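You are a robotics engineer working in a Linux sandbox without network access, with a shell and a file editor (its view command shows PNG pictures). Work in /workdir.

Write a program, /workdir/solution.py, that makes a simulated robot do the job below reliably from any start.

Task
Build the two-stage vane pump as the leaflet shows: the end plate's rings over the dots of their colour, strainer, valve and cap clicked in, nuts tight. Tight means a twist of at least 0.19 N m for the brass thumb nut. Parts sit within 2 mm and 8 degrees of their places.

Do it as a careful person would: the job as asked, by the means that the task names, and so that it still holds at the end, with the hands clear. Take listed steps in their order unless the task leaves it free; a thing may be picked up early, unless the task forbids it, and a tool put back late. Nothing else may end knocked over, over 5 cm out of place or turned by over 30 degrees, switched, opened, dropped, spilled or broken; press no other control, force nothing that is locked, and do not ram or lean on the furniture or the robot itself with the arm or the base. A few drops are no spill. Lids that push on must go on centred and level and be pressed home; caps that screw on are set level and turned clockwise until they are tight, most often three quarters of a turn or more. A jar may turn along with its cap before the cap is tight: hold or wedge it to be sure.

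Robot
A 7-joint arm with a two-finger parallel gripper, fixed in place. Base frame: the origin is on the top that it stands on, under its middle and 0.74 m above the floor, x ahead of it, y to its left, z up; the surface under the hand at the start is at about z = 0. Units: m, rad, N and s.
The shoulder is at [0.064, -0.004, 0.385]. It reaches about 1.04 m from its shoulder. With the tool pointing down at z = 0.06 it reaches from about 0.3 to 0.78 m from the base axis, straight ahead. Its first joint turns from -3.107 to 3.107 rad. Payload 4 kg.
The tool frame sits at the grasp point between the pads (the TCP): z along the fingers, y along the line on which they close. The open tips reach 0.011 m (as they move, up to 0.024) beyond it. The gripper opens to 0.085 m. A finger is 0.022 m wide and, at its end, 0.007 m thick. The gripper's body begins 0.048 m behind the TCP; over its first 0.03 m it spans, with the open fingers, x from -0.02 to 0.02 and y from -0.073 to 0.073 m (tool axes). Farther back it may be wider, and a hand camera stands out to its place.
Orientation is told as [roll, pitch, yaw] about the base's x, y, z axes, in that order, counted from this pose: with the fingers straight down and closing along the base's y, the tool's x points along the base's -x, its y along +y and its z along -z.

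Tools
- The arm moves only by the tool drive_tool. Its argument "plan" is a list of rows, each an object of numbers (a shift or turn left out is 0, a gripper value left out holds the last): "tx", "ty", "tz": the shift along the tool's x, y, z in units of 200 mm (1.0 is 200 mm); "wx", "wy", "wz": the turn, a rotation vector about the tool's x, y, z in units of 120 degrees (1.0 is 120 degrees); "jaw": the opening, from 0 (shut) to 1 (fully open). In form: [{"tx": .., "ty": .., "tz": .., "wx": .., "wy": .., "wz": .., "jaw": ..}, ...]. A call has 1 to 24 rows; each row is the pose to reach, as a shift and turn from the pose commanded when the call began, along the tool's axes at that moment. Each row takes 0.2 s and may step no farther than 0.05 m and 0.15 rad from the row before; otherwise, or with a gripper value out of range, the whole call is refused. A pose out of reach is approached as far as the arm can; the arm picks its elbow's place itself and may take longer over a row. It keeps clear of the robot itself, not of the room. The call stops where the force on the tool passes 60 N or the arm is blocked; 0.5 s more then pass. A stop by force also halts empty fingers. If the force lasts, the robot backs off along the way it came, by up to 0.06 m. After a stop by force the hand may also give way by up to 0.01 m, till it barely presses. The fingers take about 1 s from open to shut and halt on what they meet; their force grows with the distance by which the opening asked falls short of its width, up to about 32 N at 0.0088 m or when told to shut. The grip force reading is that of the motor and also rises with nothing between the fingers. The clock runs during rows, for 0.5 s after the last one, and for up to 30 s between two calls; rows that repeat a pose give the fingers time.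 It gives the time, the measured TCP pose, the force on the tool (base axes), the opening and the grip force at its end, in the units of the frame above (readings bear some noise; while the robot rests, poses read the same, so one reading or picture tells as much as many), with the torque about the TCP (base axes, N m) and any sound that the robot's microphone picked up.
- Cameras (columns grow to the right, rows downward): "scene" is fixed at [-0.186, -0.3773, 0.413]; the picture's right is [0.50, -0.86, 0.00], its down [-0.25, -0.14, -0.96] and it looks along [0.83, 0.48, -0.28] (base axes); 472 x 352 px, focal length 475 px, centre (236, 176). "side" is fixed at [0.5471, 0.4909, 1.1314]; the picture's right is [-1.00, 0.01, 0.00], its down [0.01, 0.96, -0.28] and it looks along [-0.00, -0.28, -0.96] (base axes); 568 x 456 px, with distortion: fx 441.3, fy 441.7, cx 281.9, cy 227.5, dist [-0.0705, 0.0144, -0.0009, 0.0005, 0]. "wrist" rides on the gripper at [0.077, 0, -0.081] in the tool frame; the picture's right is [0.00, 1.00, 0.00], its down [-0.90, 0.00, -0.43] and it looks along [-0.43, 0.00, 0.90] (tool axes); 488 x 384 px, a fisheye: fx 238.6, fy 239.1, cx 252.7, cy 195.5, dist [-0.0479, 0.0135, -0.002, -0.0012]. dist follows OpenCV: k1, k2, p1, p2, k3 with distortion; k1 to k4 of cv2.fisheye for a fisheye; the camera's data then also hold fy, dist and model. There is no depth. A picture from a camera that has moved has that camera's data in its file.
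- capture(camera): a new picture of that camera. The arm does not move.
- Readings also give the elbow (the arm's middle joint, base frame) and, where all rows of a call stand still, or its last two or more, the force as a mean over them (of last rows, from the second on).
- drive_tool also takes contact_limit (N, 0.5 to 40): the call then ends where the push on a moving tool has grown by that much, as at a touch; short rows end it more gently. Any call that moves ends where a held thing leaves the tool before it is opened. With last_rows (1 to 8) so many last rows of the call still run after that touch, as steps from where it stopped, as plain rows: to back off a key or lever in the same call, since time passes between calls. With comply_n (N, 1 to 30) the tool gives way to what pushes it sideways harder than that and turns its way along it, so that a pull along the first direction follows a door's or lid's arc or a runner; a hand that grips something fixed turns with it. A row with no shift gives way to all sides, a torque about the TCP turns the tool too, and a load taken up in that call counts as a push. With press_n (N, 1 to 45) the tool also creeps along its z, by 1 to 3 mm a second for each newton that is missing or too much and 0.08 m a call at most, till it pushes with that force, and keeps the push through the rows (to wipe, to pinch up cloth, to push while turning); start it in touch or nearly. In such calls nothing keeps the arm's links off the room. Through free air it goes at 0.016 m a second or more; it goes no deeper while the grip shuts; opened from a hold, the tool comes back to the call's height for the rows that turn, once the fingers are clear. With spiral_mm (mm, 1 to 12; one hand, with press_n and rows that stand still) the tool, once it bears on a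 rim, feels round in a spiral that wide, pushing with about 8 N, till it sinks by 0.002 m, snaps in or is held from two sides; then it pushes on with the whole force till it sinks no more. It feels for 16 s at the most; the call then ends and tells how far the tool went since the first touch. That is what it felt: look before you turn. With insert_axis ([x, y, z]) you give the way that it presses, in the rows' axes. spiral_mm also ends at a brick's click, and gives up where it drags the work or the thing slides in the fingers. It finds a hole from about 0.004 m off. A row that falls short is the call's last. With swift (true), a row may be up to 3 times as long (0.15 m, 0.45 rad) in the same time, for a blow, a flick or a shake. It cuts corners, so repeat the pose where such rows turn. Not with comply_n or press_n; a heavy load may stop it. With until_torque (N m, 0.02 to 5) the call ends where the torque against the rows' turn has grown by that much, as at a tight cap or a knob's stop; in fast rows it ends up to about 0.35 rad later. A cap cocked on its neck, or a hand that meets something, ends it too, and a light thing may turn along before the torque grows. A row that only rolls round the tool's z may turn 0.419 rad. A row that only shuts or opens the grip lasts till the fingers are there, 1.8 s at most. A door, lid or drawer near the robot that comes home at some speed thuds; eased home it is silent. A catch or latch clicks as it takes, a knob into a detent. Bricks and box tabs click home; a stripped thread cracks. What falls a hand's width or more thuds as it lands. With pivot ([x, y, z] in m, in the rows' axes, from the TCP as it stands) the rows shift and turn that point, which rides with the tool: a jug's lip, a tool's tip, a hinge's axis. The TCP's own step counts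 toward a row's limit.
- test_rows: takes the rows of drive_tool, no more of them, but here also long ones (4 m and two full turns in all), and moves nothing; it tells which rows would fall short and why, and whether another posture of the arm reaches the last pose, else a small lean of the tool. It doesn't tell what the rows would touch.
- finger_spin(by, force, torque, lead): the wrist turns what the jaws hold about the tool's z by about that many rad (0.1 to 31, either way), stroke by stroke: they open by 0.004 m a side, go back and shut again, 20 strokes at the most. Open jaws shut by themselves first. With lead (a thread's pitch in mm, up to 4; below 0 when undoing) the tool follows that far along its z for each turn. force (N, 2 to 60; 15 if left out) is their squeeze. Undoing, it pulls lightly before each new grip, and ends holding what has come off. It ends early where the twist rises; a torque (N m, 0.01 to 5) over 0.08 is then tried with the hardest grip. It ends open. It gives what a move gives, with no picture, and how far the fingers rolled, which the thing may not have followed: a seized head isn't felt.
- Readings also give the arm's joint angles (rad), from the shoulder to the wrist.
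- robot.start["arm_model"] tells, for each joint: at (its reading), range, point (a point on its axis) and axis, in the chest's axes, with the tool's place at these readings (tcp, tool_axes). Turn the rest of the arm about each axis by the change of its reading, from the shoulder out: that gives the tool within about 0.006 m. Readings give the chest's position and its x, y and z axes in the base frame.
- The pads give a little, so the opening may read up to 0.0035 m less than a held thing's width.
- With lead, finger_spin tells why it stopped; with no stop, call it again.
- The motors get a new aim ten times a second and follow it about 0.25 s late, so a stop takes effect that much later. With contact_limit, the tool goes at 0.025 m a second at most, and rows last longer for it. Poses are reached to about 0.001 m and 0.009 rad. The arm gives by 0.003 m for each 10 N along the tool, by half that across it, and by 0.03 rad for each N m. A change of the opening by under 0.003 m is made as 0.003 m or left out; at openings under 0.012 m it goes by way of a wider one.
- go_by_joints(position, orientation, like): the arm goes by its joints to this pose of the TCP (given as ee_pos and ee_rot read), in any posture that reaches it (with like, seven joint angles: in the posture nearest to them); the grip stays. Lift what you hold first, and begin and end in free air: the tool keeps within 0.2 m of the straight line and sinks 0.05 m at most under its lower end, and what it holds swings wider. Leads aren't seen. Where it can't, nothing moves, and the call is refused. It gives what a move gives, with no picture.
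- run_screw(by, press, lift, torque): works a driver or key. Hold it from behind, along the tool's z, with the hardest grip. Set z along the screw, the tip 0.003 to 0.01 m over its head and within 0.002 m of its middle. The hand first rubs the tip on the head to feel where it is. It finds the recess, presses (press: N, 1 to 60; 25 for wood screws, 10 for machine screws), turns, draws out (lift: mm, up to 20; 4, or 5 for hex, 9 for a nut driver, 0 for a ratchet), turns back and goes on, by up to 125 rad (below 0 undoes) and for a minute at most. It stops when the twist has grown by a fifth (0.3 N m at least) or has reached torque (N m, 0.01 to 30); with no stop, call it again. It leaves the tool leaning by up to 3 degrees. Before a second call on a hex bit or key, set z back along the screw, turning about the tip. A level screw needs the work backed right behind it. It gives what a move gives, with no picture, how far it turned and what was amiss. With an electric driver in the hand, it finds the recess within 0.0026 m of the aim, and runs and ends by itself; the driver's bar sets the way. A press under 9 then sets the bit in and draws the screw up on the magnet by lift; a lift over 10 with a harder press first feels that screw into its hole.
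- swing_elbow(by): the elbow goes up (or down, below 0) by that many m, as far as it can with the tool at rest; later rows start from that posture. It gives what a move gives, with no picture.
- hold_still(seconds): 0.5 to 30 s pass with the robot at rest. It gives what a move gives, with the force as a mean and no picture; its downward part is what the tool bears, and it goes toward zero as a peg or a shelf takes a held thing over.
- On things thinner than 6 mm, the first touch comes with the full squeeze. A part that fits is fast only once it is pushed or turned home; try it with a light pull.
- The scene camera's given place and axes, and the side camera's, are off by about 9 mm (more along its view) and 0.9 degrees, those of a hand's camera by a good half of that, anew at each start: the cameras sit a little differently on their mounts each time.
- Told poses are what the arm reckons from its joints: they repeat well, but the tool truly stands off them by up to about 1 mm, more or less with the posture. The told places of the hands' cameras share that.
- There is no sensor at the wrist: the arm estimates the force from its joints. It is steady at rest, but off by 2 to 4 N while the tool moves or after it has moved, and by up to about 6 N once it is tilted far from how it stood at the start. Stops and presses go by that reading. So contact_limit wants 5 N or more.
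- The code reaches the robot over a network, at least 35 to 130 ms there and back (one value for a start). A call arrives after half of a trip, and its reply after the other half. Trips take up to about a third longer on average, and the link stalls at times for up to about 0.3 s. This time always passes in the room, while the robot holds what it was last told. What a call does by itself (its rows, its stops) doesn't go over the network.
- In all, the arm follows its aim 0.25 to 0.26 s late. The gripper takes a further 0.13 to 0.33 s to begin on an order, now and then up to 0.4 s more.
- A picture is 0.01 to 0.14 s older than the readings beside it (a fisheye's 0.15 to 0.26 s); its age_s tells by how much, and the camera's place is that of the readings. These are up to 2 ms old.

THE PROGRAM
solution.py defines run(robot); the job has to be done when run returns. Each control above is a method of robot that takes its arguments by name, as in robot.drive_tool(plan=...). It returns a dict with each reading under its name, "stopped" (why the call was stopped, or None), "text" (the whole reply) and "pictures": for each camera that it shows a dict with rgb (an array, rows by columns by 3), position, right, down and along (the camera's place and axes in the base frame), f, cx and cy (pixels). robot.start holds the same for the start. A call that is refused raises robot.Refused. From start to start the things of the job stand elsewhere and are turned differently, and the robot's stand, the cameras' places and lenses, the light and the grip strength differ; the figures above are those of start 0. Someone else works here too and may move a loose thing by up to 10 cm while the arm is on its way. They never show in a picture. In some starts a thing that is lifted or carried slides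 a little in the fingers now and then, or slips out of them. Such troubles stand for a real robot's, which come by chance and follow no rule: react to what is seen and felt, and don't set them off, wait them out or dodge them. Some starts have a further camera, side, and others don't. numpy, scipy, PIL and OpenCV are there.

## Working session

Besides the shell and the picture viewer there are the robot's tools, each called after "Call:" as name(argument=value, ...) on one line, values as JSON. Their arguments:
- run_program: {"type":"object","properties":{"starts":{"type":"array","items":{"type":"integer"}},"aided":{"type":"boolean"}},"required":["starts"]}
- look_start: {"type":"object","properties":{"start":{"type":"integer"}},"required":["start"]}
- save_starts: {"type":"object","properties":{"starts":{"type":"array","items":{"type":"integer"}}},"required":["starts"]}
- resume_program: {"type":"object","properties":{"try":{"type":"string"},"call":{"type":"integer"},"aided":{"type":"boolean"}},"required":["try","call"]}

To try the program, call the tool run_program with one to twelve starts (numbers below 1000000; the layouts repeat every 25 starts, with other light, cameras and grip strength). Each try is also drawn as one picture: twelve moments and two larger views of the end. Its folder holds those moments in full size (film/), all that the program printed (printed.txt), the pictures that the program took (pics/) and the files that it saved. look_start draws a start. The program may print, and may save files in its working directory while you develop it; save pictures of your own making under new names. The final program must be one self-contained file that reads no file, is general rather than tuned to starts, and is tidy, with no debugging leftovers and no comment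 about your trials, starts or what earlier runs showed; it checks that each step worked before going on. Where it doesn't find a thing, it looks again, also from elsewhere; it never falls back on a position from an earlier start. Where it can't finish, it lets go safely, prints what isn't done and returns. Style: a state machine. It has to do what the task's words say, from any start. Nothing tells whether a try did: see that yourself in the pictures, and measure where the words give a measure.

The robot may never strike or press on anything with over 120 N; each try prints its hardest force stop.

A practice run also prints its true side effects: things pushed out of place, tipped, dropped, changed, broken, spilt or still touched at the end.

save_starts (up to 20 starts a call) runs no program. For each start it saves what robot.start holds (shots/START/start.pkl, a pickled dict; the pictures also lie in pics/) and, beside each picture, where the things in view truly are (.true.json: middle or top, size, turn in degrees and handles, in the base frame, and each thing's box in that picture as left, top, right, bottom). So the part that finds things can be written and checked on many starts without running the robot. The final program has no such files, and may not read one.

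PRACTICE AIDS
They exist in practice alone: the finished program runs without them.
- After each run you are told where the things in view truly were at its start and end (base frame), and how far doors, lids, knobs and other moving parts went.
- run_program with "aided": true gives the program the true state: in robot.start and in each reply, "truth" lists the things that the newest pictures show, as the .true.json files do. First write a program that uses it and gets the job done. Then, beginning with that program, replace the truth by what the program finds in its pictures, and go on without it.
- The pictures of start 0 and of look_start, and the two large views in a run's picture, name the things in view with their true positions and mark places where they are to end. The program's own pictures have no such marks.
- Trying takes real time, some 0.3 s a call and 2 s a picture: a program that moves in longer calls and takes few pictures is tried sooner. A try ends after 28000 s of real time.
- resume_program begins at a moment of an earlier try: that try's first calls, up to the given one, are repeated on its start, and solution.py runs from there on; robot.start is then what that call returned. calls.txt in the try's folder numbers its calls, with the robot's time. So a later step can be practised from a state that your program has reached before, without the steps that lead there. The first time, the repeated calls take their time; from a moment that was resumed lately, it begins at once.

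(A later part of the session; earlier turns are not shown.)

```bash
cd /workdir && cat src/g_arm.py src/h_plan.py
```

```text
# ---------------------------------------------------------------------------------------------
# The arm
# ---------------------------------------------------------------------------------------------

SHOULDER = np.array([0.06, 0.0, 0.385])
UPPER_ARM, FOREARM, WRIST_TO_TOOL = 0.4208, 0.3143, 0.3095
JOINT_LOW = np.array([-2.9, -2.1, -3.0, 0.22, -2.9, -1.95, -2.85])
JOINT_HIGH = np.array([2.9, 2.1, 3.0, 2.48, 2.9, 1.95, 2.85])
STIFFNESS = np.array([6.7, 6.7, 3.3]) / MM      # N/m along the tool's axes
TOOL_DOWN = turn(y=np.pi)


def tool_pose(place, yaw, lean=0.0):
    """The tool with its camera on the side of the yaw; a lean points the fingers to that side."""
    return shift(*place) @ turn(z=yaw + np.pi) @ turn(y=lean) @ TOOL_DOWN


def bearing(place):
    return np.arctan2(place[1] - SHOULDER[1], place[0] - SHOULDER[0])


def outreach(place):
    return np.hypot(place[0] - SHOULDER[0], place[1] - SHOULDER[1])


def around_shoulder(angle, distance, height):
    return np.append(SHOULDER[:2] + distance * heading(angle), height)


def joints_for(tool):
    """Joint angles that reach a tool pose with the elbow up, or None."""
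    wrist = carry(tool, -WRIST_TO_TOOL * UP) - SHOULDER
    bend = (wrist @ wrist - UPPER_ARM ** 2 - FOREARM ** 2) / (2 * UPPER_ARM * FOREARM)
    if abs(bend) > 1:
        return None
    swing, elbow = np.arctan2(wrist[1], wrist[0]), np.arccos(bend)
    lift = (np.arctan2(np.hypot(*wrist[:2]), wrist[2])
            - np.arctan2(FOREARM * np.sin(elbow), UPPER_ARM + FOREARM * bend))
    rest = inverse(turn(z=swing) @ turn(y=lift + elbow)) @ tool @ turn(z=np.pi)
    roll, pitch = np.arctan2(rest[1, 2], rest[0, 2]), np.arccos(np.clip(rest[2, 2], -1, 1))
    spin = yaw_of(turn(y=-pitch) @ turn(z=-roll) @ rest)
    choices = [np.array([swing, lift, 0, elbow, wrap(flip - roll), side * pitch, wrap(flip - spin)])
               for flip, side in ((0, 1), (np.pi, -1))]
    choices = [q for q in choices if np.all(q > JOINT_LOW) and np.all(q < JOINT_HIGH)]
    return min(choices, key=strain, default=None)


def strain(joints):
    """How far the wrist is twisted from its easiest posture."""
    return abs(joints[4]) + 0.5 * abs(joints[6])


def arm_at(joints):
    """The elbow's place, the wrist's place and the tool's pose at some joint angles."""
    elbow = (shift(*SHOULDER) @ turn(z=joints[0]) @ turn(y=joints[1]) @ turn(z=-joints[2])
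             @ shift(z=UPPER_ARM))
    wrist = elbow @ turn(y=joints[3]) @ turn(z=-joints[4]) @ shift(z=FOREARM)
    tool = wrist @ turn(y=joints[5]) @ turn(z=np.pi - joints[6]) @ shift(z=WRIST_TO_TOOL)
    return place_of(elbow), place_of(wrist), tool


def between(start, end, pace=40 * MM):
    """Poses along the straight line after a start up to an end, at most a pace apart."""
    way, angles = place_of(end) - place_of(start), turn_of(inverse(start) @ end)
    count = int(max(1, np.ceil(np.linalg.norm(way) / pace),
                    np.ceil(np.linalg.norm(angles) / min(0.13, 10 * pace))))
    return [shift(*way * k / count) @ start @ turn(*angles * k / count)
            for k in range(1, count + 1)]


class Arm:
    """The robot's controls in terms of poses; aim is the pose that it was last told."""

    def __init__(self, robot):
        self.robot = robot
        self.note(robot.start)
        self.aim = self.tool
        tool = shift(*robot.start["ee_pos"])
        axes = np.array(robot.start["arm_model"]["tool_axes"]).T
        tool[:3, :3] = Rotation.from_matrix(axes).as_matrix()
        self.camera = Camera(robot.start["pictures"]["wrist"], tool)

    def note(self, reply):
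        self.reply = reply
        self.tool = shift(*reply["ee_pos"])
        self.tool[:3, :3] = Rotation.from_euler("xyz", reply["ee_rot"]).as_matrix()
        self.tool = self.tool @ TOOL_DOWN
        self.gap = reply["finger_gap"]
        self.force = np.array(reply["ft_force"])
        self.joints = np.array(reply["joint angles"])

    def drive(self, poses, gap=None, **options):
        """Runs through poses; returns whether it got through without a stop."""
        for first in range(0, len(poses), 24):
            rows = []
            for pose in poses[first:first + 24]:
                step = inverse(self.aim) @ pose
                numbers = np.concatenate([place_of(step) / 0.2, turn_of(step) / (120 * DEG)])
                rows.append(dict(zip(("tx", "ty", "tz", "wx", "wy", "wz"), numbers.tolist())))
                if gap is not None:
                    rows[-1]["jaw"] = float(np.clip(gap / FULL_GAP, 0, 1))
            self.note(self.robot.drive_tool(plan=rows, **options))
            if self.reply["stopped"]:
                self.aim = self.tool
                return False
            self.aim = pose
        return True

    def line(self, pose, pace=40 * MM, gap=None, **options):
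        return self.drive(between(self.aim, pose, pace), gap, **options)

    def settle(self, pose, within=0.3 * MM):
        """Goes to a pose in free air and corrects what the joints' friction leaves over."""
        self.line(pose, pace=10 * MM)
        for _ in range(4):
            miss = inverse(self.tool) @ pose
            if (np.linalg.norm((place_of(pose) - place_of(self.tool))[:2]) < within
                    and np.linalg.norm(turn_of(miss)) < 0.008):
                break
            self.line(self.aim @ nudge(0.7 * np.concatenate([place_of(miss), turn_of(miss)])))
        self.aim = pose

    def lift(self, height, pace=40 * MM):
        """Goes straight up into free air, where the tool stands at its aim again."""
        free = self.line(shift(z=height) @ self.aim, pace)
        if apart(self.aim, self.tool) > 1.5 * MM:
            self.aim = self.tool
        return free

    def press(self, force, spiral=None):
        """Pushes straight down, feeling round in a spiral if its width is given."""
        options = dict(spiral_mm=spiral / MM) if spiral else {}
        self.drive([self.aim] * 5, press_n=force, insert_axis=(-self.aim[2, :3]).tolist(), **options)
        push = self.tool[2, :3] * max(self.force[2], 0)
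        self.aim = self.tool @ shift(*-push / STIFFNESS)

    def grip(self, gap):
        self.drive([self.aim], gap)

    def by_joints(self, pose):
        angles = Rotation.from_matrix((pose @ inverse(TOOL_DOWN))[:3, :3]).as_euler("xyz")
        self.note(self.robot.go_by_joints(position=place_of(pose).tolist(),
                                          orientation=angles.tolist(),
                                          like=joints_for(pose).tolist()))
        self.aim = self.tool if self.reply["stopped"] else pose
        return not self.reply["stopped"]

    def look(self):
        self.drive([self.aim] * 2)
        picture = self.robot.capture(camera="wrist")["pictures"]["wrist"]
        return View(self.camera, picture, self.gap)


# ---------------------------------------------------------------------------------------------
# Clearance and routes
# ---------------------------------------------------------------------------------------------

class Room:
    """The obstacles at one moment, as a cloud of points over the bench's top."""

    def __init__(self, bodies, floor, clutter=()):
        self.points = np.vstack([body.skin for body in bodies] + list(clutter))
        self.floor, self.shafts = floor, {}
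        self.tall = [body for body in bodies if body.kind == "leaflet"]

    def around(self, body, reach=20 * MM):
        """The distance from a body to the nearest obstacle, up to a reach."""
        near = np.sum((self.points - body.middle) ** 2, axis=1) < (body.shape.span + reach) ** 2
        return body.distance(self.points[near]).min(initial=reach)

    def hand_clearance(self, tool, gap, reach=20 * MM):
        """The distance from the hand to the nearest obstacle, up to a reach."""
        points = carry(inverse(tool), self.points)
        points[:, 1] = np.abs(points[:, 1])
        least = reach
        for body in hand_bodies(round(gap, 3))[:4]:
            local = carry(inverse(body.pose), points)
            low = min(block.low for block in body.shape.solids)
            near = (np.all(np.abs(local[:, :2]) < body.shape.half + reach, axis=1)
                    & (local[:, 2] > low - reach) & (local[:, 2] < body.shape.height + reach))
            least = body.shape.distance(local[near]).min(initial=least)
        return min(least, carry(tool, hand_corners(round(gap, 3)))[:, 2].min() - self.floor)

    def arm_is_clear(self, joints):
        elbow, wrist, _ = arm_at(joints)
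        bones = np.linspace(elbow, wrist, 10)
        return (wrist[2] > self.floor + 0.1
                and all(body.distance(bones).min() > 0.07 for body in self.tall))

    def is_free(self, tool, gap, margin, load=None):
        """Whether the hand, and a body that it holds (given in the tool frame), are clear."""
        if load and self.around(Body(load.kind, tool @ load.pose), 2 * margin) < margin:
            return False
        return self.hand_clearance(tool, gap, 2 * margin) >= margin

    def allows(self, tool, gap, margin, load=None):
        joints = joints_for(tool)
        return (joints is not None and self.arm_is_clear(joints)
                and self.is_free(tool, gap, margin, load))

    def has_shaft(self, tool, gaps, height, margin):
        """Whether the hand can go straight up from a pose at each of some openings."""
        key = (tool.round(4).tobytes(), gaps, height, margin)
        if key not in self.shafts:
            rises = (max(margin - TIP_CLEAR + 0.3 * MM, 0), height, *np.arange(10 * MM, height, 15 * MM))
            self.shafts[key] = all(self.allows(shift(z=rise) @ tool, gap, margin)
                                   for rise in rises for gap in gaps)
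        return self.shafts[key]


@lru_cache(maxsize=None)
def hand_corners(gap):
    return np.vstack([carry(body.pose, raised(block.at + block.half * sign * np.ones((2, 1)),
                                              [block.low, block.high]))
                      for body in hand_bodies(gap) for block in body.shape.solids
                      for sign in itertools.product((-1, 1), repeat=2)])


def is_straight(start, end):
    """Whether a move is better made on a line than by the joints."""
    return apart(start, end) < 0.25 and np.linalg.norm(turn_of(inverse(start) @ end)) < 0.12


def routes(start, goal):
    """Lists of poses that lead from a start to a goal, the shortest first."""
    def lifted(pose, height):
        return shift(z=max(0, height - pose[2, 3])) @ pose

    def parked(pose, distance):
        angle = bearing(place_of(pose))
        return tool_pose(around_shoulder(angle, distance, 0.3), angle)

    def ways_out(pose):
        yield []
        yield [lifted(pose, 0.2)]
        yield [pose @ shift(z=-0.08)]
        for height in (0.14, 0.24):
            high = lifted(pose, height)
            yield [high, tool_pose(place_of(high), np.arctan2(-pose[0, 1], pose[1, 1]) + np.pi)]

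    yield [goal]
    for height in (0.14, 0.2, 0.28, 0.36):
        yield [lifted(start, height), goal]
        yield [lifted(goal, height), goal]
        yield [lifted(start, height), lifted(goal, height), goal]
    middles = [[], *([parked(end, far)] for far in (0.42, 0.3) for end in (start, goal)),
               [parked(start, 0.36), parked(goal, 0.36)]]
    yield from sorted((first + middle + last[::-1] + [goal] for first, middle, last
                       in itertools.product(ways_out(start), middles, ways_out(goal))), key=len)


def leg_is_free(room, start, joints, end, gap, load):
    """Whether one leg of a route stays clear; its margin grows with the distance from its ends."""
    def margin_at(tool):
        return min(30 * MM, 1 * MM + 0.3 * min(apart(tool, start), apart(tool, end)))

    if is_straight(start, end):
        return all(room.allows(pose, gap, min(6 * MM, margin_at(pose)), load)
                   for pose in between(start, end, 15 * MM))
    last = joints_for(end)
    count = 4 + int(np.abs(last - joints).max() * 8 + apart(start, end) / (30 * MM))
    line = np.linspace(place_of(start), place_of(end), 20)
    for part in spread(count, 1, least=1):
        posture = joints + part * (last - joints)
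        tool = arm_at(posture)[2]
        strays = (np.linalg.norm(line - place_of(tool), axis=1).min() > 0.16
                  or tool[2, 3] < line[:, 2].min() - 0.035)
        if strays or not (room.arm_is_clear(posture) and room.is_free(tool, gap, margin_at(tool), load)):
            return False
    return True


def free_routes(room, start, joints, goal, gap, load=None):
    known = {}

    def is_free(start, joints, end):
        key = start.tobytes(), end.tobytes()
        if key not in known:
            known[key] = (joints_for(end) is not None
                          and leg_is_free(room, start, joints, end, gap, load))
        return known[key]

    for route in routes(start, goal):
        route = [pose for pose, before in zip(route, [start] + route) if not np.allclose(pose, before)]
        postures = itertools.chain([joints], map(joints_for, route))
        if all(is_free(*leg) for leg in zip([start] + route, postures, route)):
            yield route


# ---------------------------------------------------------------------------------------------
# Grasps
# ---------------------------------------------------------------------------------------------

HOVER = 55 * MM            # the hand stands so far over a grasp while it looks
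TIP_CLEAR = 1.2 * MM       # the fingertips keep so far over what a part rests on
LEANS = np.array([0, 10, -10, 20, -20, 30, -30, 38, -38, 45, -45, 52, -52, 60, -60]) * DEG
TURNS = np.arange(24) * 15 * DEG


@dataclass(frozen=True)
class Care:
    """How wide a margin the hand keeps, and how far it may lean out of the arm's plane (a sine)."""
    margin: float
    sideways: float

    def suits(self, tool):
        across = heading(bearing(place_of(tool)) + np.pi / 2)
        return abs(tool[:2, 2] @ across) <= self.sideways and joints_for(tool) is not None


CARES = (Care(2.5 * MM, 0.45), Care(2.5 * MM, 1.0), Care(1 * MM, 1.0))


@dataclass
class Goal:
    """Where a held part is let go.

    On its way down the part meets its guide when it is a stroke above that pose.  The fingers
    stay above the deck.  The pose may be turned by multiples of the repeat angle (0: by any).
    """
    pose: np.ndarray
    deck: float
    stroke: float = 0.0
    repeat: float = 0.0
    lean: float = 62 * DEG      # the most that the hand may lean there
    on_pump: bool = False
    spun: bool = False          # the part must lie on the tool's axis


@dataclass
class Transfer:
    """A way to take a part and put it down: hold is the part's pose in the tool frame."""
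    source: np.ndarray
    hold: np.ndarray
    width: float
    opening: float
    target: np.ndarray
    goal: Goal


@dataclass
class Drag:
    """A way to draw a stator nearer with the shut fingers in its bore."""
    hook: np.ndarray            # the tool's pose in the bore, relative to the stator's place
    way: np.ndarray


def closings(part):
    """The tool yaws at which level jaws fit a part, each with the part's width there."""
    axes, size = part.pose[:3, :3], np.append(2 * part.shape.half, part.shape.height)
    yaws = np.arctan2(axes[1], axes[0])
    if part.kind in ROUND and abs(axes[2, 2]) > 0.85:
        return [(yaws[2 if is_askew(part) else 0] + angle, size[0]) for angle in TURNS]
    if part.kind in ROUND:
        return [(yaws[2] + k * np.pi / 2, size[2 * (k % 2)]) for k in range(4)]
    return [(yaws[k] + angle, size[k])
            for k in range(3) if abs(axes[2, k]) < 0.3 and size[k] < FULL_GAP - 15 * MM
            for angle in (-np.pi / 2, np.pi / 2)]


def grip_zone(kind, endwise):
    """Points of a part that the pads ought to cover."""
    shape = SHAPES[kind]
    half = np.minimum(shape.half, 4 * MM) * (endwise or kind not in ROUND)
    heights = np.linspace(0 if endwise else GRIP_FROM.get(kind, 0), shape.height, 30)
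    return np.array(list(itertools.product(*(np.linspace(-h, h, 3) for h in half), heights)))


def holds(part, tool, width, target, goal):
    """Holds with the tool turned as given, those that cover most of the grip zone first."""
    zone = grip_zone(part.kind, abs(tool[:3, 1] @ part.pose[:3, 2]) > 0.7)
    centred = inverse(moved_to(tool, carry(part.pose, zone.mean(axis=0)))) @ part.pose
    zone, tip = carry(centred, zone), tip_reach(width)
    sides = np.array([0] if goal.spun else [0, -2, 2, -4, 4, -6, 6, -8, 8]) * MM
    depths = np.arange(-12, 20, 0.5) * MM
    side, depth = np.meshgrid(sides, depths, indexing="ij")
    cover = np.mean((np.abs(zone[:, 0] - side[..., None]) < PAD_HALF_WIDTH - 1.5 * MM)
                    & (zone[:, 2] < depth[..., None]) & (zone[:, 2] > depth[..., None] - 24 * MM), 2)
    for pose, level in ((part.pose, part.bottom), (target, goal.deck)):
        up = (pose @ inverse(centred))[2]
        lowest = up[3] + up[0] * side + up[2] * depth - abs(up[0]) * PAD_HALF_WIDTH
        cover[lowest < level + TIP_CLEAR] = 0
    found = []
    for row, side in zip(cover, sides):
        best = row.argmax()
        found += [(row[k] - 15 * abs(side), shift(-side, 0, tip - depths[k]) @ centred)
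                  for k in range(best, max(best - 20, -1), -6) if row[k] > max(0.25, 0.4 * row[best])]
    return [hold for _, hold in sorted(found, key=lambda f: -f[0])[:12]]


def turnings(part, goal, reference, care):
    """The ways to turn a part into a goal's attitude about the jaws' line, the easiest first.

    Each is the tool's pose at the part, the part's width, the part and its pose at the goal.
    At the goal the camera is best on the side of the reference yaw.
    """
    found = []
    poses = [part.pose] + ([] if part.kind in ONE_WAY_UP else [flipped(part.kind, part.pose)])
    for (yaw, width), lean in itertools.product(closings(part), LEANS):
        tool = tool_pose(part.middle, yaw, lean) @ shift(z=-15 * MM)
        if not care.suits(tool):
            continue
        ease = 0.1 * strain(joints_for(tool))
        for pose in poses:
            up = tool[:3, :3].T @ pose[:3, :3] @ goal.pose[2, :3]
            last_lean = np.arctan2(up[0], -up[2])
            if abs(up[1]) > 0.3 or abs(last_lean) > goal.lean:
                continue
            first = tool_pose((0, 0, 0), reference, last_lean) @ inverse(tool) @ pose
            first = yaw_of(first @ inverse(goal.pose))
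            for angle in TURNS:
                miss = wrap(first + angle, goal.repeat) if goal.repeat else 0.0
                if abs(miss) <= 7.5 * DEG:
                    cost = (abs(lean) + abs(last_lean) + 0.5 * (lean ** 2 + last_lean ** 2)
                            + 3 * abs(up[1]) + ease
                            + 0.5 * abs(wrap(angle, np.pi)) + 0.05 * abs(wrap(angle)))
                    found.append((cost, tool, width, pose, first + angle - miss))
    middle = carry(goal.pose, part.shape.middle)
    for _, tool, width, pose, spin in sorted(found, key=lambda f: f[0]):
        target = shift(*middle) @ turn(z=spin) @ shift(*-middle) @ goal.pose
        yield tool, width, Body(part.kind, pose), target


def plan_transfer(room, part, goal, reference, care):
    """The easiest grasp that has room at the part, at the goal and between them, or None."""
    blocked, tries = set(), 0
    for tool, width, held, target in turnings(part, goal, reference, care):
        if tool.tobytes() in blocked or not care.suits(target @ inverse(held.pose) @ tool):
            continue
        blocked.add(tool.tobytes())
        for hold in holds(held, tool, width, target, goal):
            first, last = held.pose @ inverse(hold), target @ inverse(hold)
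            opening = next((gap for gap in (width + 18 * MM, width + 8 * MM)
                            if room.has_shaft(first, (gap, width), HOVER, care.margin)), None)
            if opening is None:
                continue
            blocked.discard(tool.tobytes())
            if room.has_shaft(last, (width + 8 * MM, width), goal.stroke + 30 * MM, care.margin):
                first, last = shift(z=HOVER) @ first, shift(z=goal.stroke + 20 * MM) @ last
                if any(free_routes(room, first, joints_for(first), last, width, Body(part.kind, hold))):
                    return Transfer(held.pose, hold, width, opening, target, goal)
                tries += 10
                break
        tries += 1
        if tries > 60:
            break
    return None


def free_spots(room, part, base, count=5):
    """Spots within easy reach where a part can be put down, the best first."""
    spots = plan_grid((-0.36, -0.16), (0.36, 0.14), 20 * MM).reshape(-1, 2)
    spots = carry(base.pose, raised(spots, 0.0))
    spots[:, 2] = room.floor
    free = cKDTree(room.points[:, :2]).query(spots[:, :2])[0] - part.shape.radius
    reach = np.linalg.norm(spots[:, :2] - SHOULDER[:2], axis=1)
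    cost = (4 * np.maximum(0.07 - free, 0) + 2 * np.maximum(np.abs(reach - 0.48) - 0.08, 0)
            + 0.1 * np.linalg.norm(spots - part.middle, axis=1))
    chosen = []
    for index in np.argsort(cost):
        if (len(chosen) < count and free[index] > 15 * MM
                and all(np.linalg.norm(spots[index] - other) > 50 * MM for other in chosen)):
            chosen.append(spots[index])
    return chosen


def staging_goals(room, part, base, relay):
    """Goals on the bench that stand a part up, and then those that lay it down well aligned."""
    spots = free_spots(room, part, base)
    if attitude(part) != INVERTED:
        for spot in spots:
            yield Goal(shift(*spot), room.floor)
    if attitude(part) != STANDING and relay:
        for spot, angle in itertools.product(spots, np.array([0, 45, -45, 90, -90]) * DEG):
            pose = part.pose if attitude(part) == LYING else turn(y=-np.pi / 2)
            pose = turn(z=bearing(spot) + angle - np.arctan2(-pose[1, 2], -pose[0, 2])) @ pose
            yield Goal(resting(part.kind, pose, spot), room.floor, repeat=2 * np.pi)


def drags(room, part, care):
    """The ways to draw a stator that stands far off towards the robot, the longest first."""
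    away, bore = bearing(part.middle), np.append(part.middle[:2], part.bottom)
    for lean in LEANS[LEANS >= 0]:
        low_corner = np.array([-PAD_HALF_WIDTH, 0, tip_reach(0.0)])
        hook = tool_pose((0, 0, part.shape.height - 13 * MM), away, lean) @ shift(*-low_corner)
        hook = shift(*heading(away) * (13 * MM * np.tan(lean) - 12 * MM)) @ hook
        if room.has_shaft(shift(*bore) @ hook, (0.0,), HOVER, care.margin):
            break
    else:
        return
    for length, angle in itertools.product(np.arange(0.24, 0.03, -0.03), (0, 15, -15, 30, -30, 45, -45)):
        way = np.append(-length * heading(away + angle * DEG), 0)
        shifts = between(np.eye(4), shift(*way), 10 * MM)
        if outreach(bore + way) > 0.62 and all(
                room.around(Body(part.kind, step @ part.pose)) > 8 * MM
                and room.allows(step @ shift(*bore) @ hook, 0.0, care.margin) for step in shifts):
            yield Drag(hook, way)
```

```bash
cd /workdir && cat src/k_job.py x_aid.py x_dev.py x_tab.py mk.py lg.sh
```

```text
# ---------------------------------------------------------------------------------------------
# The job
# ---------------------------------------------------------------------------------------------

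@dataclass(eq=False)
class Step:
    """One part of the leaflet.  Heights are those of its underside over the base's, in mm."""
    kind: str
    x: float
    y: float
    seat: float
    entry: float        # where it meets the shaft, the studs or its hole
    deck: float         # the top of the stack under the fingers
    fall: float = 0.0   # it is let go so far over its seat


def leaflet_steps():
    shaft, studs = 98, 133
    both = (-1, 1)
    return [
        Step("tall rotor", 0, SHAFT_Y, 38, shaft, 38),
        Step("tall stator", 0, 0, 38, studs, 38),
        *(Step("tall vane", side * VANE_X, SHAFT_Y, 38, 68, 68, fall=15) for side in both),
        Step("middle plate", 0, 0, 68, studs, 68),
        Step("short rotor", 0, SHAFT_Y, 76, shaft, 76),
        Step("short stator", 0, 0, 76, studs, 76),
        *(Step("short vane", side * VANE_X, SHAFT_Y, 76, 94, 94, fall=10) for side in both),
        Step("end plate", 0, 0, 94, studs, 94),
        Step("cap", 0, 0, 99, 104, 104),
        Step("valve", PORT_X, 0, 96, 104, 104),
        Step("strainer", -PORT_X, 0, 96, 104, 104),
        *(Step("spacer", side * STUD_X, 0, 104, studs, 104) for side in both),
        *(Step("nut", side * STUD_X, 0, 120, studs, 120) for side in both)]


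class Trouble(Exception):
    """Something that the present state can't deal with."""


class Assembler:
    """The state machine: each state is a method that returns the next one."""

    def __init__(self, robot):
        self.robot, self.arm = robot, Arm(robot)
        self.stand = Body("robot stand", np.eye(4))
        self.base = None
        self.things = []        # what lies on the bench
        self.built = []         # what sits on the base
        self.steps = leaflet_steps()
        self.part = self.transfer = self.pull = self.hold = None

    def run(self, state=None):
        state = state or self.find_base
        while state:
            self.entering(state)  # dev
            state = state()

    # ----- helpers -----

    def others(self, *without):
        return [body for body in [self.base] + self.built + self.things if body not in without]

    def room(self, *without):
        return Room([self.stand] + self.others(*without), self.base.pose[2, 3])

    def travel(self, goal):
        arm = self.arm
        load = None if self.hold is None else Body(self.part.kind, self.hold)
        room = self.room(self.part) if load else self.room()
        for route in free_routes(room, arm.aim, arm.joints, goal, arm.gap, load):
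            start = arm.aim
            self.say('route', len(route))  # dev
            try:
                if all(arm.line(pose) if is_straight(arm.aim, pose) else arm.by_joints(pose)
                       for pose in route):
                    return
                raise Trouble("the arm was stopped on its way")
            except self.robot.Refused as why:
                self.say('refused', why)  # dev
                if arm.aim is not start:
                    return self.travel(goal)
        raise Trouble("there is no free way")

    def aimed(self, target, distance, yaw, lean):
        """The tool pose at which the camera looks at a target from a distance."""
        tool = tool_pose((0, 0, 0), yaw, lean)
        camera = tool @ self.arm.camera.mount
        return shift(*(target - carry(camera, distance * UP))) @ tool

    def seat_of(self, step, rise=0.0):
        return self.base.pose @ shift(step.x * MM, step.y * MM, (step.seat + rise) * MM)

    def goal_of(self, step):
        spun = step.kind == "nut"
        return Goal(self.seat_of(step, step.fall), self.base.pose[2, 3] + step.deck * MM,
                    (step.entry - step.seat - step.fall) * MM, repeat_angle(step.kind),
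                    lean=(2 if spun else 32) * DEG, on_pump=True, spun=spun)

    def far_yaw(self):
        """The direction along the base that points away from the robot."""
        away = bearing(place_of(self.base.pose))
        return away + wrap(yaw_of(self.base.pose) - away, np.pi)

    # ----- states -----

    def calibrate(self):
        middle, views = carry(self.base.pose, 50 * MM * UP), []
        for angle, lean, distance in ((-90, 0, 0.25), (0, 25, 0.25), (0, 0, 0.23), (90, -25, 0.24),
                                      (90, 0, 0.23)):
            self.travel(self.aimed(middle, distance, self.far_yaw() + angle * DEG, lean * DEG))
            views.append(self.arm.look())
        fit = calibrate(self.base, views)
        self.say('calibrated', fit.values / np.repeat([MM, DEG, MM, DEG], 3), fit.support)  # dev
        return self.survey

    def choose(self):
        """Picks the part for the next step, and the grasp that takes it there or to a free spot."""
        if not self.steps:
            return self.retreat
        step = self.steps[0]
        parts = [body for body in self.things if body.kind == step.kind]
        parts.sort(key=lambda body: (body is not self.part, apart(body.pose, self.base.pose)))
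        for care, self.part in itertools.product(CARES, parts):
            room = self.room(self.part)
            self.transfer = self.plan(room, self.part, care)
            if self.transfer:
                self.part.pose = self.transfer.source
                return self.approach
            if "stator" in step.kind and attitude(self.part) == STANDING:
                for self.pull in drags(room, self.part, care):
                    drawn = Body(step.kind, shift(*self.pull.way) @ self.part.pose)
                    if self.plan(room, drawn, care):
                        return self.drag
        raise Trouble(f"the {step.kind} can't be grasped")

    def plan(self, room, part, care, relay=True):
        """The first of the transfers that bring a part to its seat, or None.

        A part that can't go there as it lies is stood up on the bench.  If that fails too, and
        it may be laid anew, it is first laid down where it can be stood up.
        """
        if attitude(part) == STANDING and not is_askew(part):
            transfer = plan_transfer(room, part, self.goal_of(self.steps[0]), self.far_yaw(), care)
            if transfer:
                return transfer
        for goal in staging_goals(room, part, self.base, relay):
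            transfer = plan_transfer(room, part, goal, bearing(place_of(goal.pose)), care)
            if transfer and self.leads_on(room, Body(part.kind, transfer.target), care):
                return transfer
        return None

    def leads_on(self, room, part, care):
        if attitude(part) == STANDING:
            return plan_transfer(room, part, self.goal_of(self.steps[0]), self.far_yaw(), care)
        return self.plan(room, part, care, relay=False)

    def drag(self):
        """Hooks the shut fingers into a stator's bore and draws it within reach."""
        arm, part, pull = self.arm, self.part, self.pull

        def hook():
            return shift(*part.middle[:2], part.bottom) @ pull.hook

        self.travel(shift(z=HOVER) @ hook())
        view = arm.look()
        fit = refine(part, [view], self.others(part), doubt=(4, 4, 0, 0, 0, 6))
        self.keep(view, 'hook', fit, part.pose)  # dev
        arm.grip(0.0)
        arm.settle(shift(z=20 * MM) @ hook(), within=1 * MM)
        if not arm.line(hook(), pace=5 * MM, contact_limit=8):
            raise Trouble("the fingers met something")
        slack = 7 * MM * pull.way / np.linalg.norm(pull.way)
        arm.line(shift(*pull.way + slack) @ arm.aim, pace=5 * MM, contact_limit=20)
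        self.say('drawn', arm.reply['stopped'], arm.force)  # dev
        arm.line(shift(*-slack) @ arm.aim)
        part.pose = expected = shift(*(place_of(arm.aim) - place_of(hook()))) @ part.pose
        arm.lift(HOVER)
        arm.grip(FULL_GAP)
        view = arm.look()
        fit = refine(part, [view], self.others(part), doubt=(6, 6, 0, 0, 0, 15), rounds=((12, 10, 8), WIDE, NARROW))
        self.keep(view, 'drawn', fit, expected)  # dev
        return self.choose

    def approach(self):
        """Goes over the part and looks where exactly it lies."""
        arm, part, transfer = self.arm, self.part, self.transfer
        planned = part.pose
        self.say('plan', part.kind, 'hold', place_of(transfer.hold) / MM, 'up', transfer.hold[:3, 2], transfer.goal.on_pump, transfer.opening)  # dev
        self.travel(shift(z=HOVER) @ planned @ inverse(transfer.hold))
        arm.grip(transfer.opening)
        view = arm.look()
        fit = refine(part, [view], self.others(part), doubt=(4, 4, 0, 0, 0, 6))
        self.keep(view, 'hover', fit, planned)  # dev
        if fit.support < 0.4:
            return self.survey
        return self.grasp

    def grasp(self):
        arm, part, transfer = self.arm, self.part, self.transfer
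        tool = part.pose @ inverse(transfer.hold)
        arm.settle(shift(z=20 * MM) @ tool, within=0.6 * MM)
        if not arm.line(tool, pace=5 * MM, contact_limit=8):
            raise Trouble("the fingers met something")
        arm.grip(0.0)
        self.hold = inverse(arm.tool) @ part.pose
        self.say('gripped', arm.gap, arm.reply['finger_force'], place_of(self.hold) / MM, arm.force)  # dev
        self.hold = transfer.hold @ shift(*place_of(inverse(transfer.hold) @ self.hold))
        self.hold[1, 3] = transfer.hold[1, 3]
        arm.line(shift(z=10 * MM) @ tool, pace=5 * MM)
        arm.line(shift(z=HOVER) @ tool, pace=20 * MM)
        return self.bring

    def holds_part(self):
        return abs(self.arm.gap - self.transfer.width + 1.5 * MM) < 3 * MM

    def tool_at(self, rise):
        return shift(z=rise) @ self.transfer.target @ inverse(self.hold)

    def rise(self):
        """How far the held part is above its target."""
        return (self.arm.tool @ self.hold)[2, 3] - self.transfer.target[2, 3]

    def bring(self):
        """Carries the part over its goal and looks how it sits in the hand."""
        arm, part, goal = self.arm, self.part, self.transfer.goal
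        self.travel(self.tool_at(goal.stroke + 20 * MM))
        view = arm.look()
        if not self.holds_part():
            raise Trouble("the part is gone")
        part.pose = expected = view.tool @ self.hold
        fit = refine(part, [view], doubt=(1, 0.2, 1.5, 0.3, 2, 2 if "rotor" in part.kind else 0.3),
                     axes=view.tool)
        self.keep(view, 'hand', fit, expected)  # dev
        self.hold = inverse(view.tool) @ part.pose
        return self.insert if goal.on_pump else self.set_down

    def set_down(self):
        arm = self.arm
        arm.settle(self.tool_at(5 * MM), within=1 * MM)
        arm.line(self.tool_at(-1 * MM), pace=2 * MM, contact_limit=5)
        self.let_go()
        self.part.pose = self.transfer.target
        return self.choose

    def let_go(self):
        self.arm.grip(self.transfer.width + 8 * MM)
        self.hold = None
        self.arm.lift(self.transfer.goal.stroke + 30 * MM, pace=15 * MM)

    def insert(self):
        arm, goal = self.arm, self.transfer.goal
        arm.settle(self.tool_at(goal.stroke + 3 * MM))
        self.say('settled', place_of(inverse(self.transfer.target) @ arm.tool @ self.hold) / MM, turn_of(inverse(self.transfer.target) @ arm.tool @ self.hold) / DEG, arm.force)  # dev
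        for _ in range(4):
            aim = shift(z=-self.rise() - 1.5 * MM) @ arm.aim
            arm.line(aim, pace=5 * MM, contact_limit=8)
            self.say('down', place_of(inverse(self.transfer.target) @ arm.tool @ self.hold) / MM, arm.force, arm.reply['stopped'], self.extra())  # dev
            if self.rise() < 2.5 * MM or self.part.kind in PLUGS:
                break
            if self.part.kind == "nut":
                return self.screw
            arm.press(10, spiral=3 * MM)
            self.say('spiral', place_of(inverse(self.transfer.target) @ arm.tool @ self.hold) / MM, arm.force, self.extra())  # dev
            if self.rise() < 2.5 * MM:
                break
        else:
            raise Trouble("it doesn't go in")
        if self.part.kind == "nut":
            return self.screw
        if self.part.kind in PLUGS:
            arm.press(30)
            self.say('press', place_of(inverse(self.transfer.target) @ arm.tool @ self.hold) / MM, arm.force, self.extra())  # dev
            arm.line(shift(z=1 * MM) @ arm.tool)
        self.let_go()
        return self.check

    def screw(self):
        arm = self.arm
        for by in (6.28, 12, 31, 31, 31):
            arm.note(self.robot.finger_spin(by=by, force=15, torque=0.3, lead=1.0))
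            arm.aim = arm.tool
            self.say('spin', self.rise() / MM, arm.gap, self.extra())  # dev
            text = arm.reply["text"]
            arm.look()
            self.say([t for t in self.robot.truth if 'nut' in t['name']])  # dev
            if "twist" in text:
                break
        self.let_go()
        return self.check

    def check(self):
        step, part = self.steps[0], self.part
        self.things.remove(part)
        part.pose = expected = shift(z=-step.fall * MM) @ self.transfer.target
        self.built.append(part)
        self.arm.grip(FULL_GAP)
        view = self.arm.look()
        fit = refine(part, [view], self.others(part), doubt=(1, 1, 1, 0, 0, 3))
        self.keep(view, 'seat', fit, expected)  # dev
        self.steps.pop(0)
        return self.choose

    def retreat(self):
        self.travel(tool_pose(around_shoulder(bearing(place_of(self.base.pose)), 0.36, 0.33), self.far_yaw()))
        return None


def run(robot):
    Assembler(robot).run()
NAMES={'steel spacer':'spacer','inlet strainer':'strainer','exhaust valve':'valve','shaft cap':'cap','brass thumb nut':'nut'}
def from_truth(t,z0):
    k=NAMES.get(t['name'],t['name'])
    if k not in SHAPES: return None
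    P=level_pose(*t['centre'][:2],t['foot_top_z'][0]+z0,t['yaw']*DEG)
    if t['tilt']>45: P=level_pose(*t['centre'][:2],SHAPES[k].half[0]+z0,t['yaw']*DEG+np.pi)@turn(y=np.pi/2)@shift(*-SHAPES[k].middle)
    return Body(k,P)
def _find_base(self):
    x,y,yaw=TAB[tuple(self.robot.start['ee_pos'])]; self.base=Body('base',level_pose(x,y,0,yaw))
    self.things=[Body('leaflet',self.base.pose@shift(-0.04,0.19,0)@turn(x=-29.6*DEG))]
    return self.calibrate
def survey(self):
    self.things=[b for b in self.things if b.kind=='leaflet']; seen={}; views=[]
    for u in (-0.25,0.25):
        t=carry(self.base.pose,np.array([u,0,0]))
        for lean in (0.2,0.4,0.6,0,-0.2):
            T=self.aimed(t,0.36,bearing(t),lean)
            if self.room().allows(T,FULL_GAP,0.02): break
        self.travel(T); views.append(self.arm.look())
        for t in self.robot.truth: seen[t['name'],tuple(t['centre'])]=t
    for t in seen.values():
        b=from_truth(t,self.base.pose[2,3])
        if b and np.linalg.norm(b.middle[:2]-self.base.pose[:2,3])>0.05 or b and b.middle[2]<0.03: self.things.append(b)
    for b in self.things:
        if b.kind in PLUGS and attitude(b)==LYING:
            best=None
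            for k in range(24):
                c=Body(b.kind,shift(*b.middle)@turn(z=k*15*DEG)@shift(*-b.middle)@b.pose); f=refine(c,views,doubt=(2,2,0,0,0,8))
                if best is None or f.support>best[0]: best=(f.support,c.pose,k)
            b.pose=best[1]; self.say(b.kind,best[0],best[2])
    self.say([b.kind for b in self.things])
    return self.choose
_find_base.__name__='find_base'
Assembler.find_base=_find_base; Assembler.survey=survey
import pickle,os,time,traceback,json
np.set_printoptions(precision=2,suppress=True,linewidth=200)
MAXCALLS=900; LEGS=open('legs.txt','w'); LOG=open('log.txt','w'); T0=time.time()
class Counted:
    def __init__(s,robot,n=0): s.r=robot; s.n=n; s.start=robot.start; s.Refused=robot.Refused; s.truth={}; s.last=robot.start; s.cpu=time.process_time(); s.limit=n+MAXCALLS
    def __getattr__(s,k):
        f=getattr(s.r,k)
        def call(**a):
            o=f(**a); s.n+=1
            if k=='go_by_joints': print('   route-leg %.1fs'%(o['clock']-s.last['clock']-(time.process_time()-s.cpu)),np.array(o['joint angles'])-s.last['joint angles'],'miss %.2f'%np.abs(np.array(o['joint angles'])-a['like']).max(),file=LEGS,flush=True)
            if 'joint angles' in o: s.last=o; s.cpu=time.process_time()
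            if s.n>s.limit: raise SystemError("call limit")
            if k=='capture' and o.get('truth'): s.truth=o['truth']
            return o
        return call
def _say(self,*a): print(f"   [{self.robot.n} {self.arm.reply['clock']:.0f}s]",*a,file=LOG,flush=True)
def _entering(self,state):
    print(f"{state.__name__} [{self.robot.n} {self.arm.reply['clock']:.0f}s real {time.time()-T0:.0f} cpu {time.process_time():.0f}]",self.steps[0].kind if self.steps else '',file=LOG,flush=True)
    os.makedirs('st',exist_ok=True); r=self.robot; self.robot=self.arm.robot=None
    pickle.dump((state.__name__,self.__dict__),open(f'st/{r.n}.pkl','wb')); self.robot=self.arm.robot=r
def _extra(self):
    skip=('clock','ee_','ft_','finger_','joint','elbow','chest','mean force')
    return ' | '.join(l for l in self.arm.reply['text'].split('\n') if not l.startswith(skip))
def _keep(self,view,name,fit,expected):
    p=self.part; e=inverse(expected)@p.pose
    self.say(name,p.kind,'sup %.2f n %d'%(fit.support,fit.count),(carry(e,p.shape.middle)-p.shape.middle)/MM,turn_of(e)/DEG)
    os.makedirs('k',exist_ok=True)
    pickle.dump(dict(view=small(view),part=(p.kind,p.pose),expected=expected,others=[(b.kind,b.pose) for b in self.others(p)]),open(f'k/{self.robot.n:04d}_{name}_{p.kind.replace(" ","_")}.pkl','wb'))
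def small(view): return dict(image=(view.image*255).astype(np.float16),tool=view.tool,gap=view.gap,mount=view.camera.mount,noise=view.noise)
Assembler.say=_say; Assembler.entering=_entering; Assembler.extra=_extra; Assembler.keep=_keep
Shape.__reduce__=lambda s: (shape_named,(next(k for k,v in SHAPES.items() if v is s),))
def shape_named(k): return SHAPES[k]
def run(robot):
    register()
    res=json.load(open('/workdir/resume.json')) if os.path.exists('/workdir/resume.json') else None
    try:
        if res and robot.start['clock']>0:
            name,d=pickle.load(open(f"/workdir/runs/{res[0]}/st/{res[1]}.pkl",'rb'))
            a=Assembler.__new__(Assembler); a.__dict__.update(d); a.robot=a.arm.robot=Counted(robot,res[1])
            if len(res)>2: exec(res[2])
            a.run(getattr(a,res[3] if len(res)>3 else name))
        else:
            a=Assembler(Counted(robot)); a.run()
    except Exception:
        traceback.print_exc(file=LOG); LOG.flush(); print('EXC',traceback.format_exc().strip().split('\n')[-1])
TAB={(0.3733, 0.365, 0.3163): [0.517, 0.178, -2.347], (0.4713, -0.026, 0.3999): [0.485, 0.199, -2.359], (0.2545, 0.4751, 0.3045): [0.487, 0.143, -2.375], (0.4247, -0.339, 0.3308): [0.24, -0.521, 2.355], (0.4227, 0.1607, 0.3886): [0.48, 0.133, -2.354], (0.3487, 0.3607, 0.3994): [0.455, 0.097, -2.349], (0.5543, -0.1492, 0.3141): [0.489, 0.133, -2.35], (0.4547, 0.0682, 0.3938): [0.51, 0.161, -2.357], (0.5376, 0.0775, 0.3358): [0.551, 0.203, -2.342], (0.4806, 0.1535, 0.3222): [0.556, 0.206, -2.349], (0.5074, 0.1955, 0.356): [0.559, 0.206, -2.356], (0.3403, 0.3094, 0.3896): [0.555, 0.209, -2.393], (0.2696, 0.3721, 0.3441): [0.556, 0.2, -2.356], (0.3076, 0.4061, 0.3935): [0.443, 0.104, -2.316], (0.4386, -0.0137, 0.3915): [0.519, 0.171, -2.354], (0.4069, 0.348, 0.3397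): [0.483, 0.206, -2.356], (0.4977, -0.0255, 0.3293): [0.524, 0.162, -2.343], (0.4538, 0.074, 0.3906): [0.521, 0.162, -2.359], (0.4185, -0.1904, 0.3993): [0.482, 0.127, -2.349], (0.4577, -0.2934, 0.3928): [0.413, 0.058, -2.33], (0.4584, -0.0359, 0.3983): [0.49, 0.209, -2.367], (0.491, -0.2525, 0.3517): [0.525, 0.159, -2.352], (0.2756, 0.4379, 0.3536): [0.45, 0.101, -2.366], (0.4724, -0.2608, 0.3342): [0.542, -0.251, 3.14], (0.2222, 0.3708, 0.3908): [0.486, 0.201, -2.338]}
import sys,types
def register():
    m=types.ModuleType(Body.__module__); m.__dict__.update(globals()); sys.modules[Body.__module__]=m
import glob,sys,symtable,builtins,re
# usage: mk.py [extra files]  -> solution.py ; with no extras the "# dev" lines are left out
src=''.join(open(f).read() for f in sorted(glob.glob('/workdir/src/[a-w]_*.py')))
if len(sys.argv)==1: src=''.join(l for l in src.splitlines(True) if not l.rstrip().endswith('# dev'))
for f in sys.argv[1:]: src+='\n'+open(f).read()
open('/workdir/solution.py','w').write(src.rstrip()+'\n')
top=symtable.symtable(src,'s','exec'); known={s.get_name() for s in top.get_symbols() if s.is_assigned() or s.is_imported() or s.is_namespace()}|set(dir(builtins))
def walk(t):
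    for s in t.get_symbols():
        if s.is_global() and s.is_referenced() and s.get_name() not in known: print('UNDEFINED',s.get_name(),'in',t.get_name())
    for c in t.get_children(): walk(c)
walk(top)
defs=set(re.findall(r'def (\w+)',src))|set(re.findall(r'\.(\w+)(?=[\w., \[\]]*=[^=])',src))|set(re.findall(r'^    (\w+):',src,re.M))
for n in set(re.findall(r'(?:self|arm|bench)\.(\w+)',src))-defs-{'__dict__'}: print('ATTR?',n)
#!/bin/bash
# usage: lg.sh run [from-line] [count] [width]
sed -e 's/stopped in row [0-9]*: the force on the tool changed by as much as was asked; the commanded pose now lies on the row.s line, as far along as the tool got/TOUCH/g' -e 's/; the commanded pose is now the measured one//' -e 's/  */ /g' /workdir/runs/$1*/log.txt | grep -v -e '] route' -e '^\(approach\|grasp\|bring\|insert\|check\|set_down\) ' | tail -n +${2:-1} | head -${3:-70} | cut -c1-${4:-230}
```

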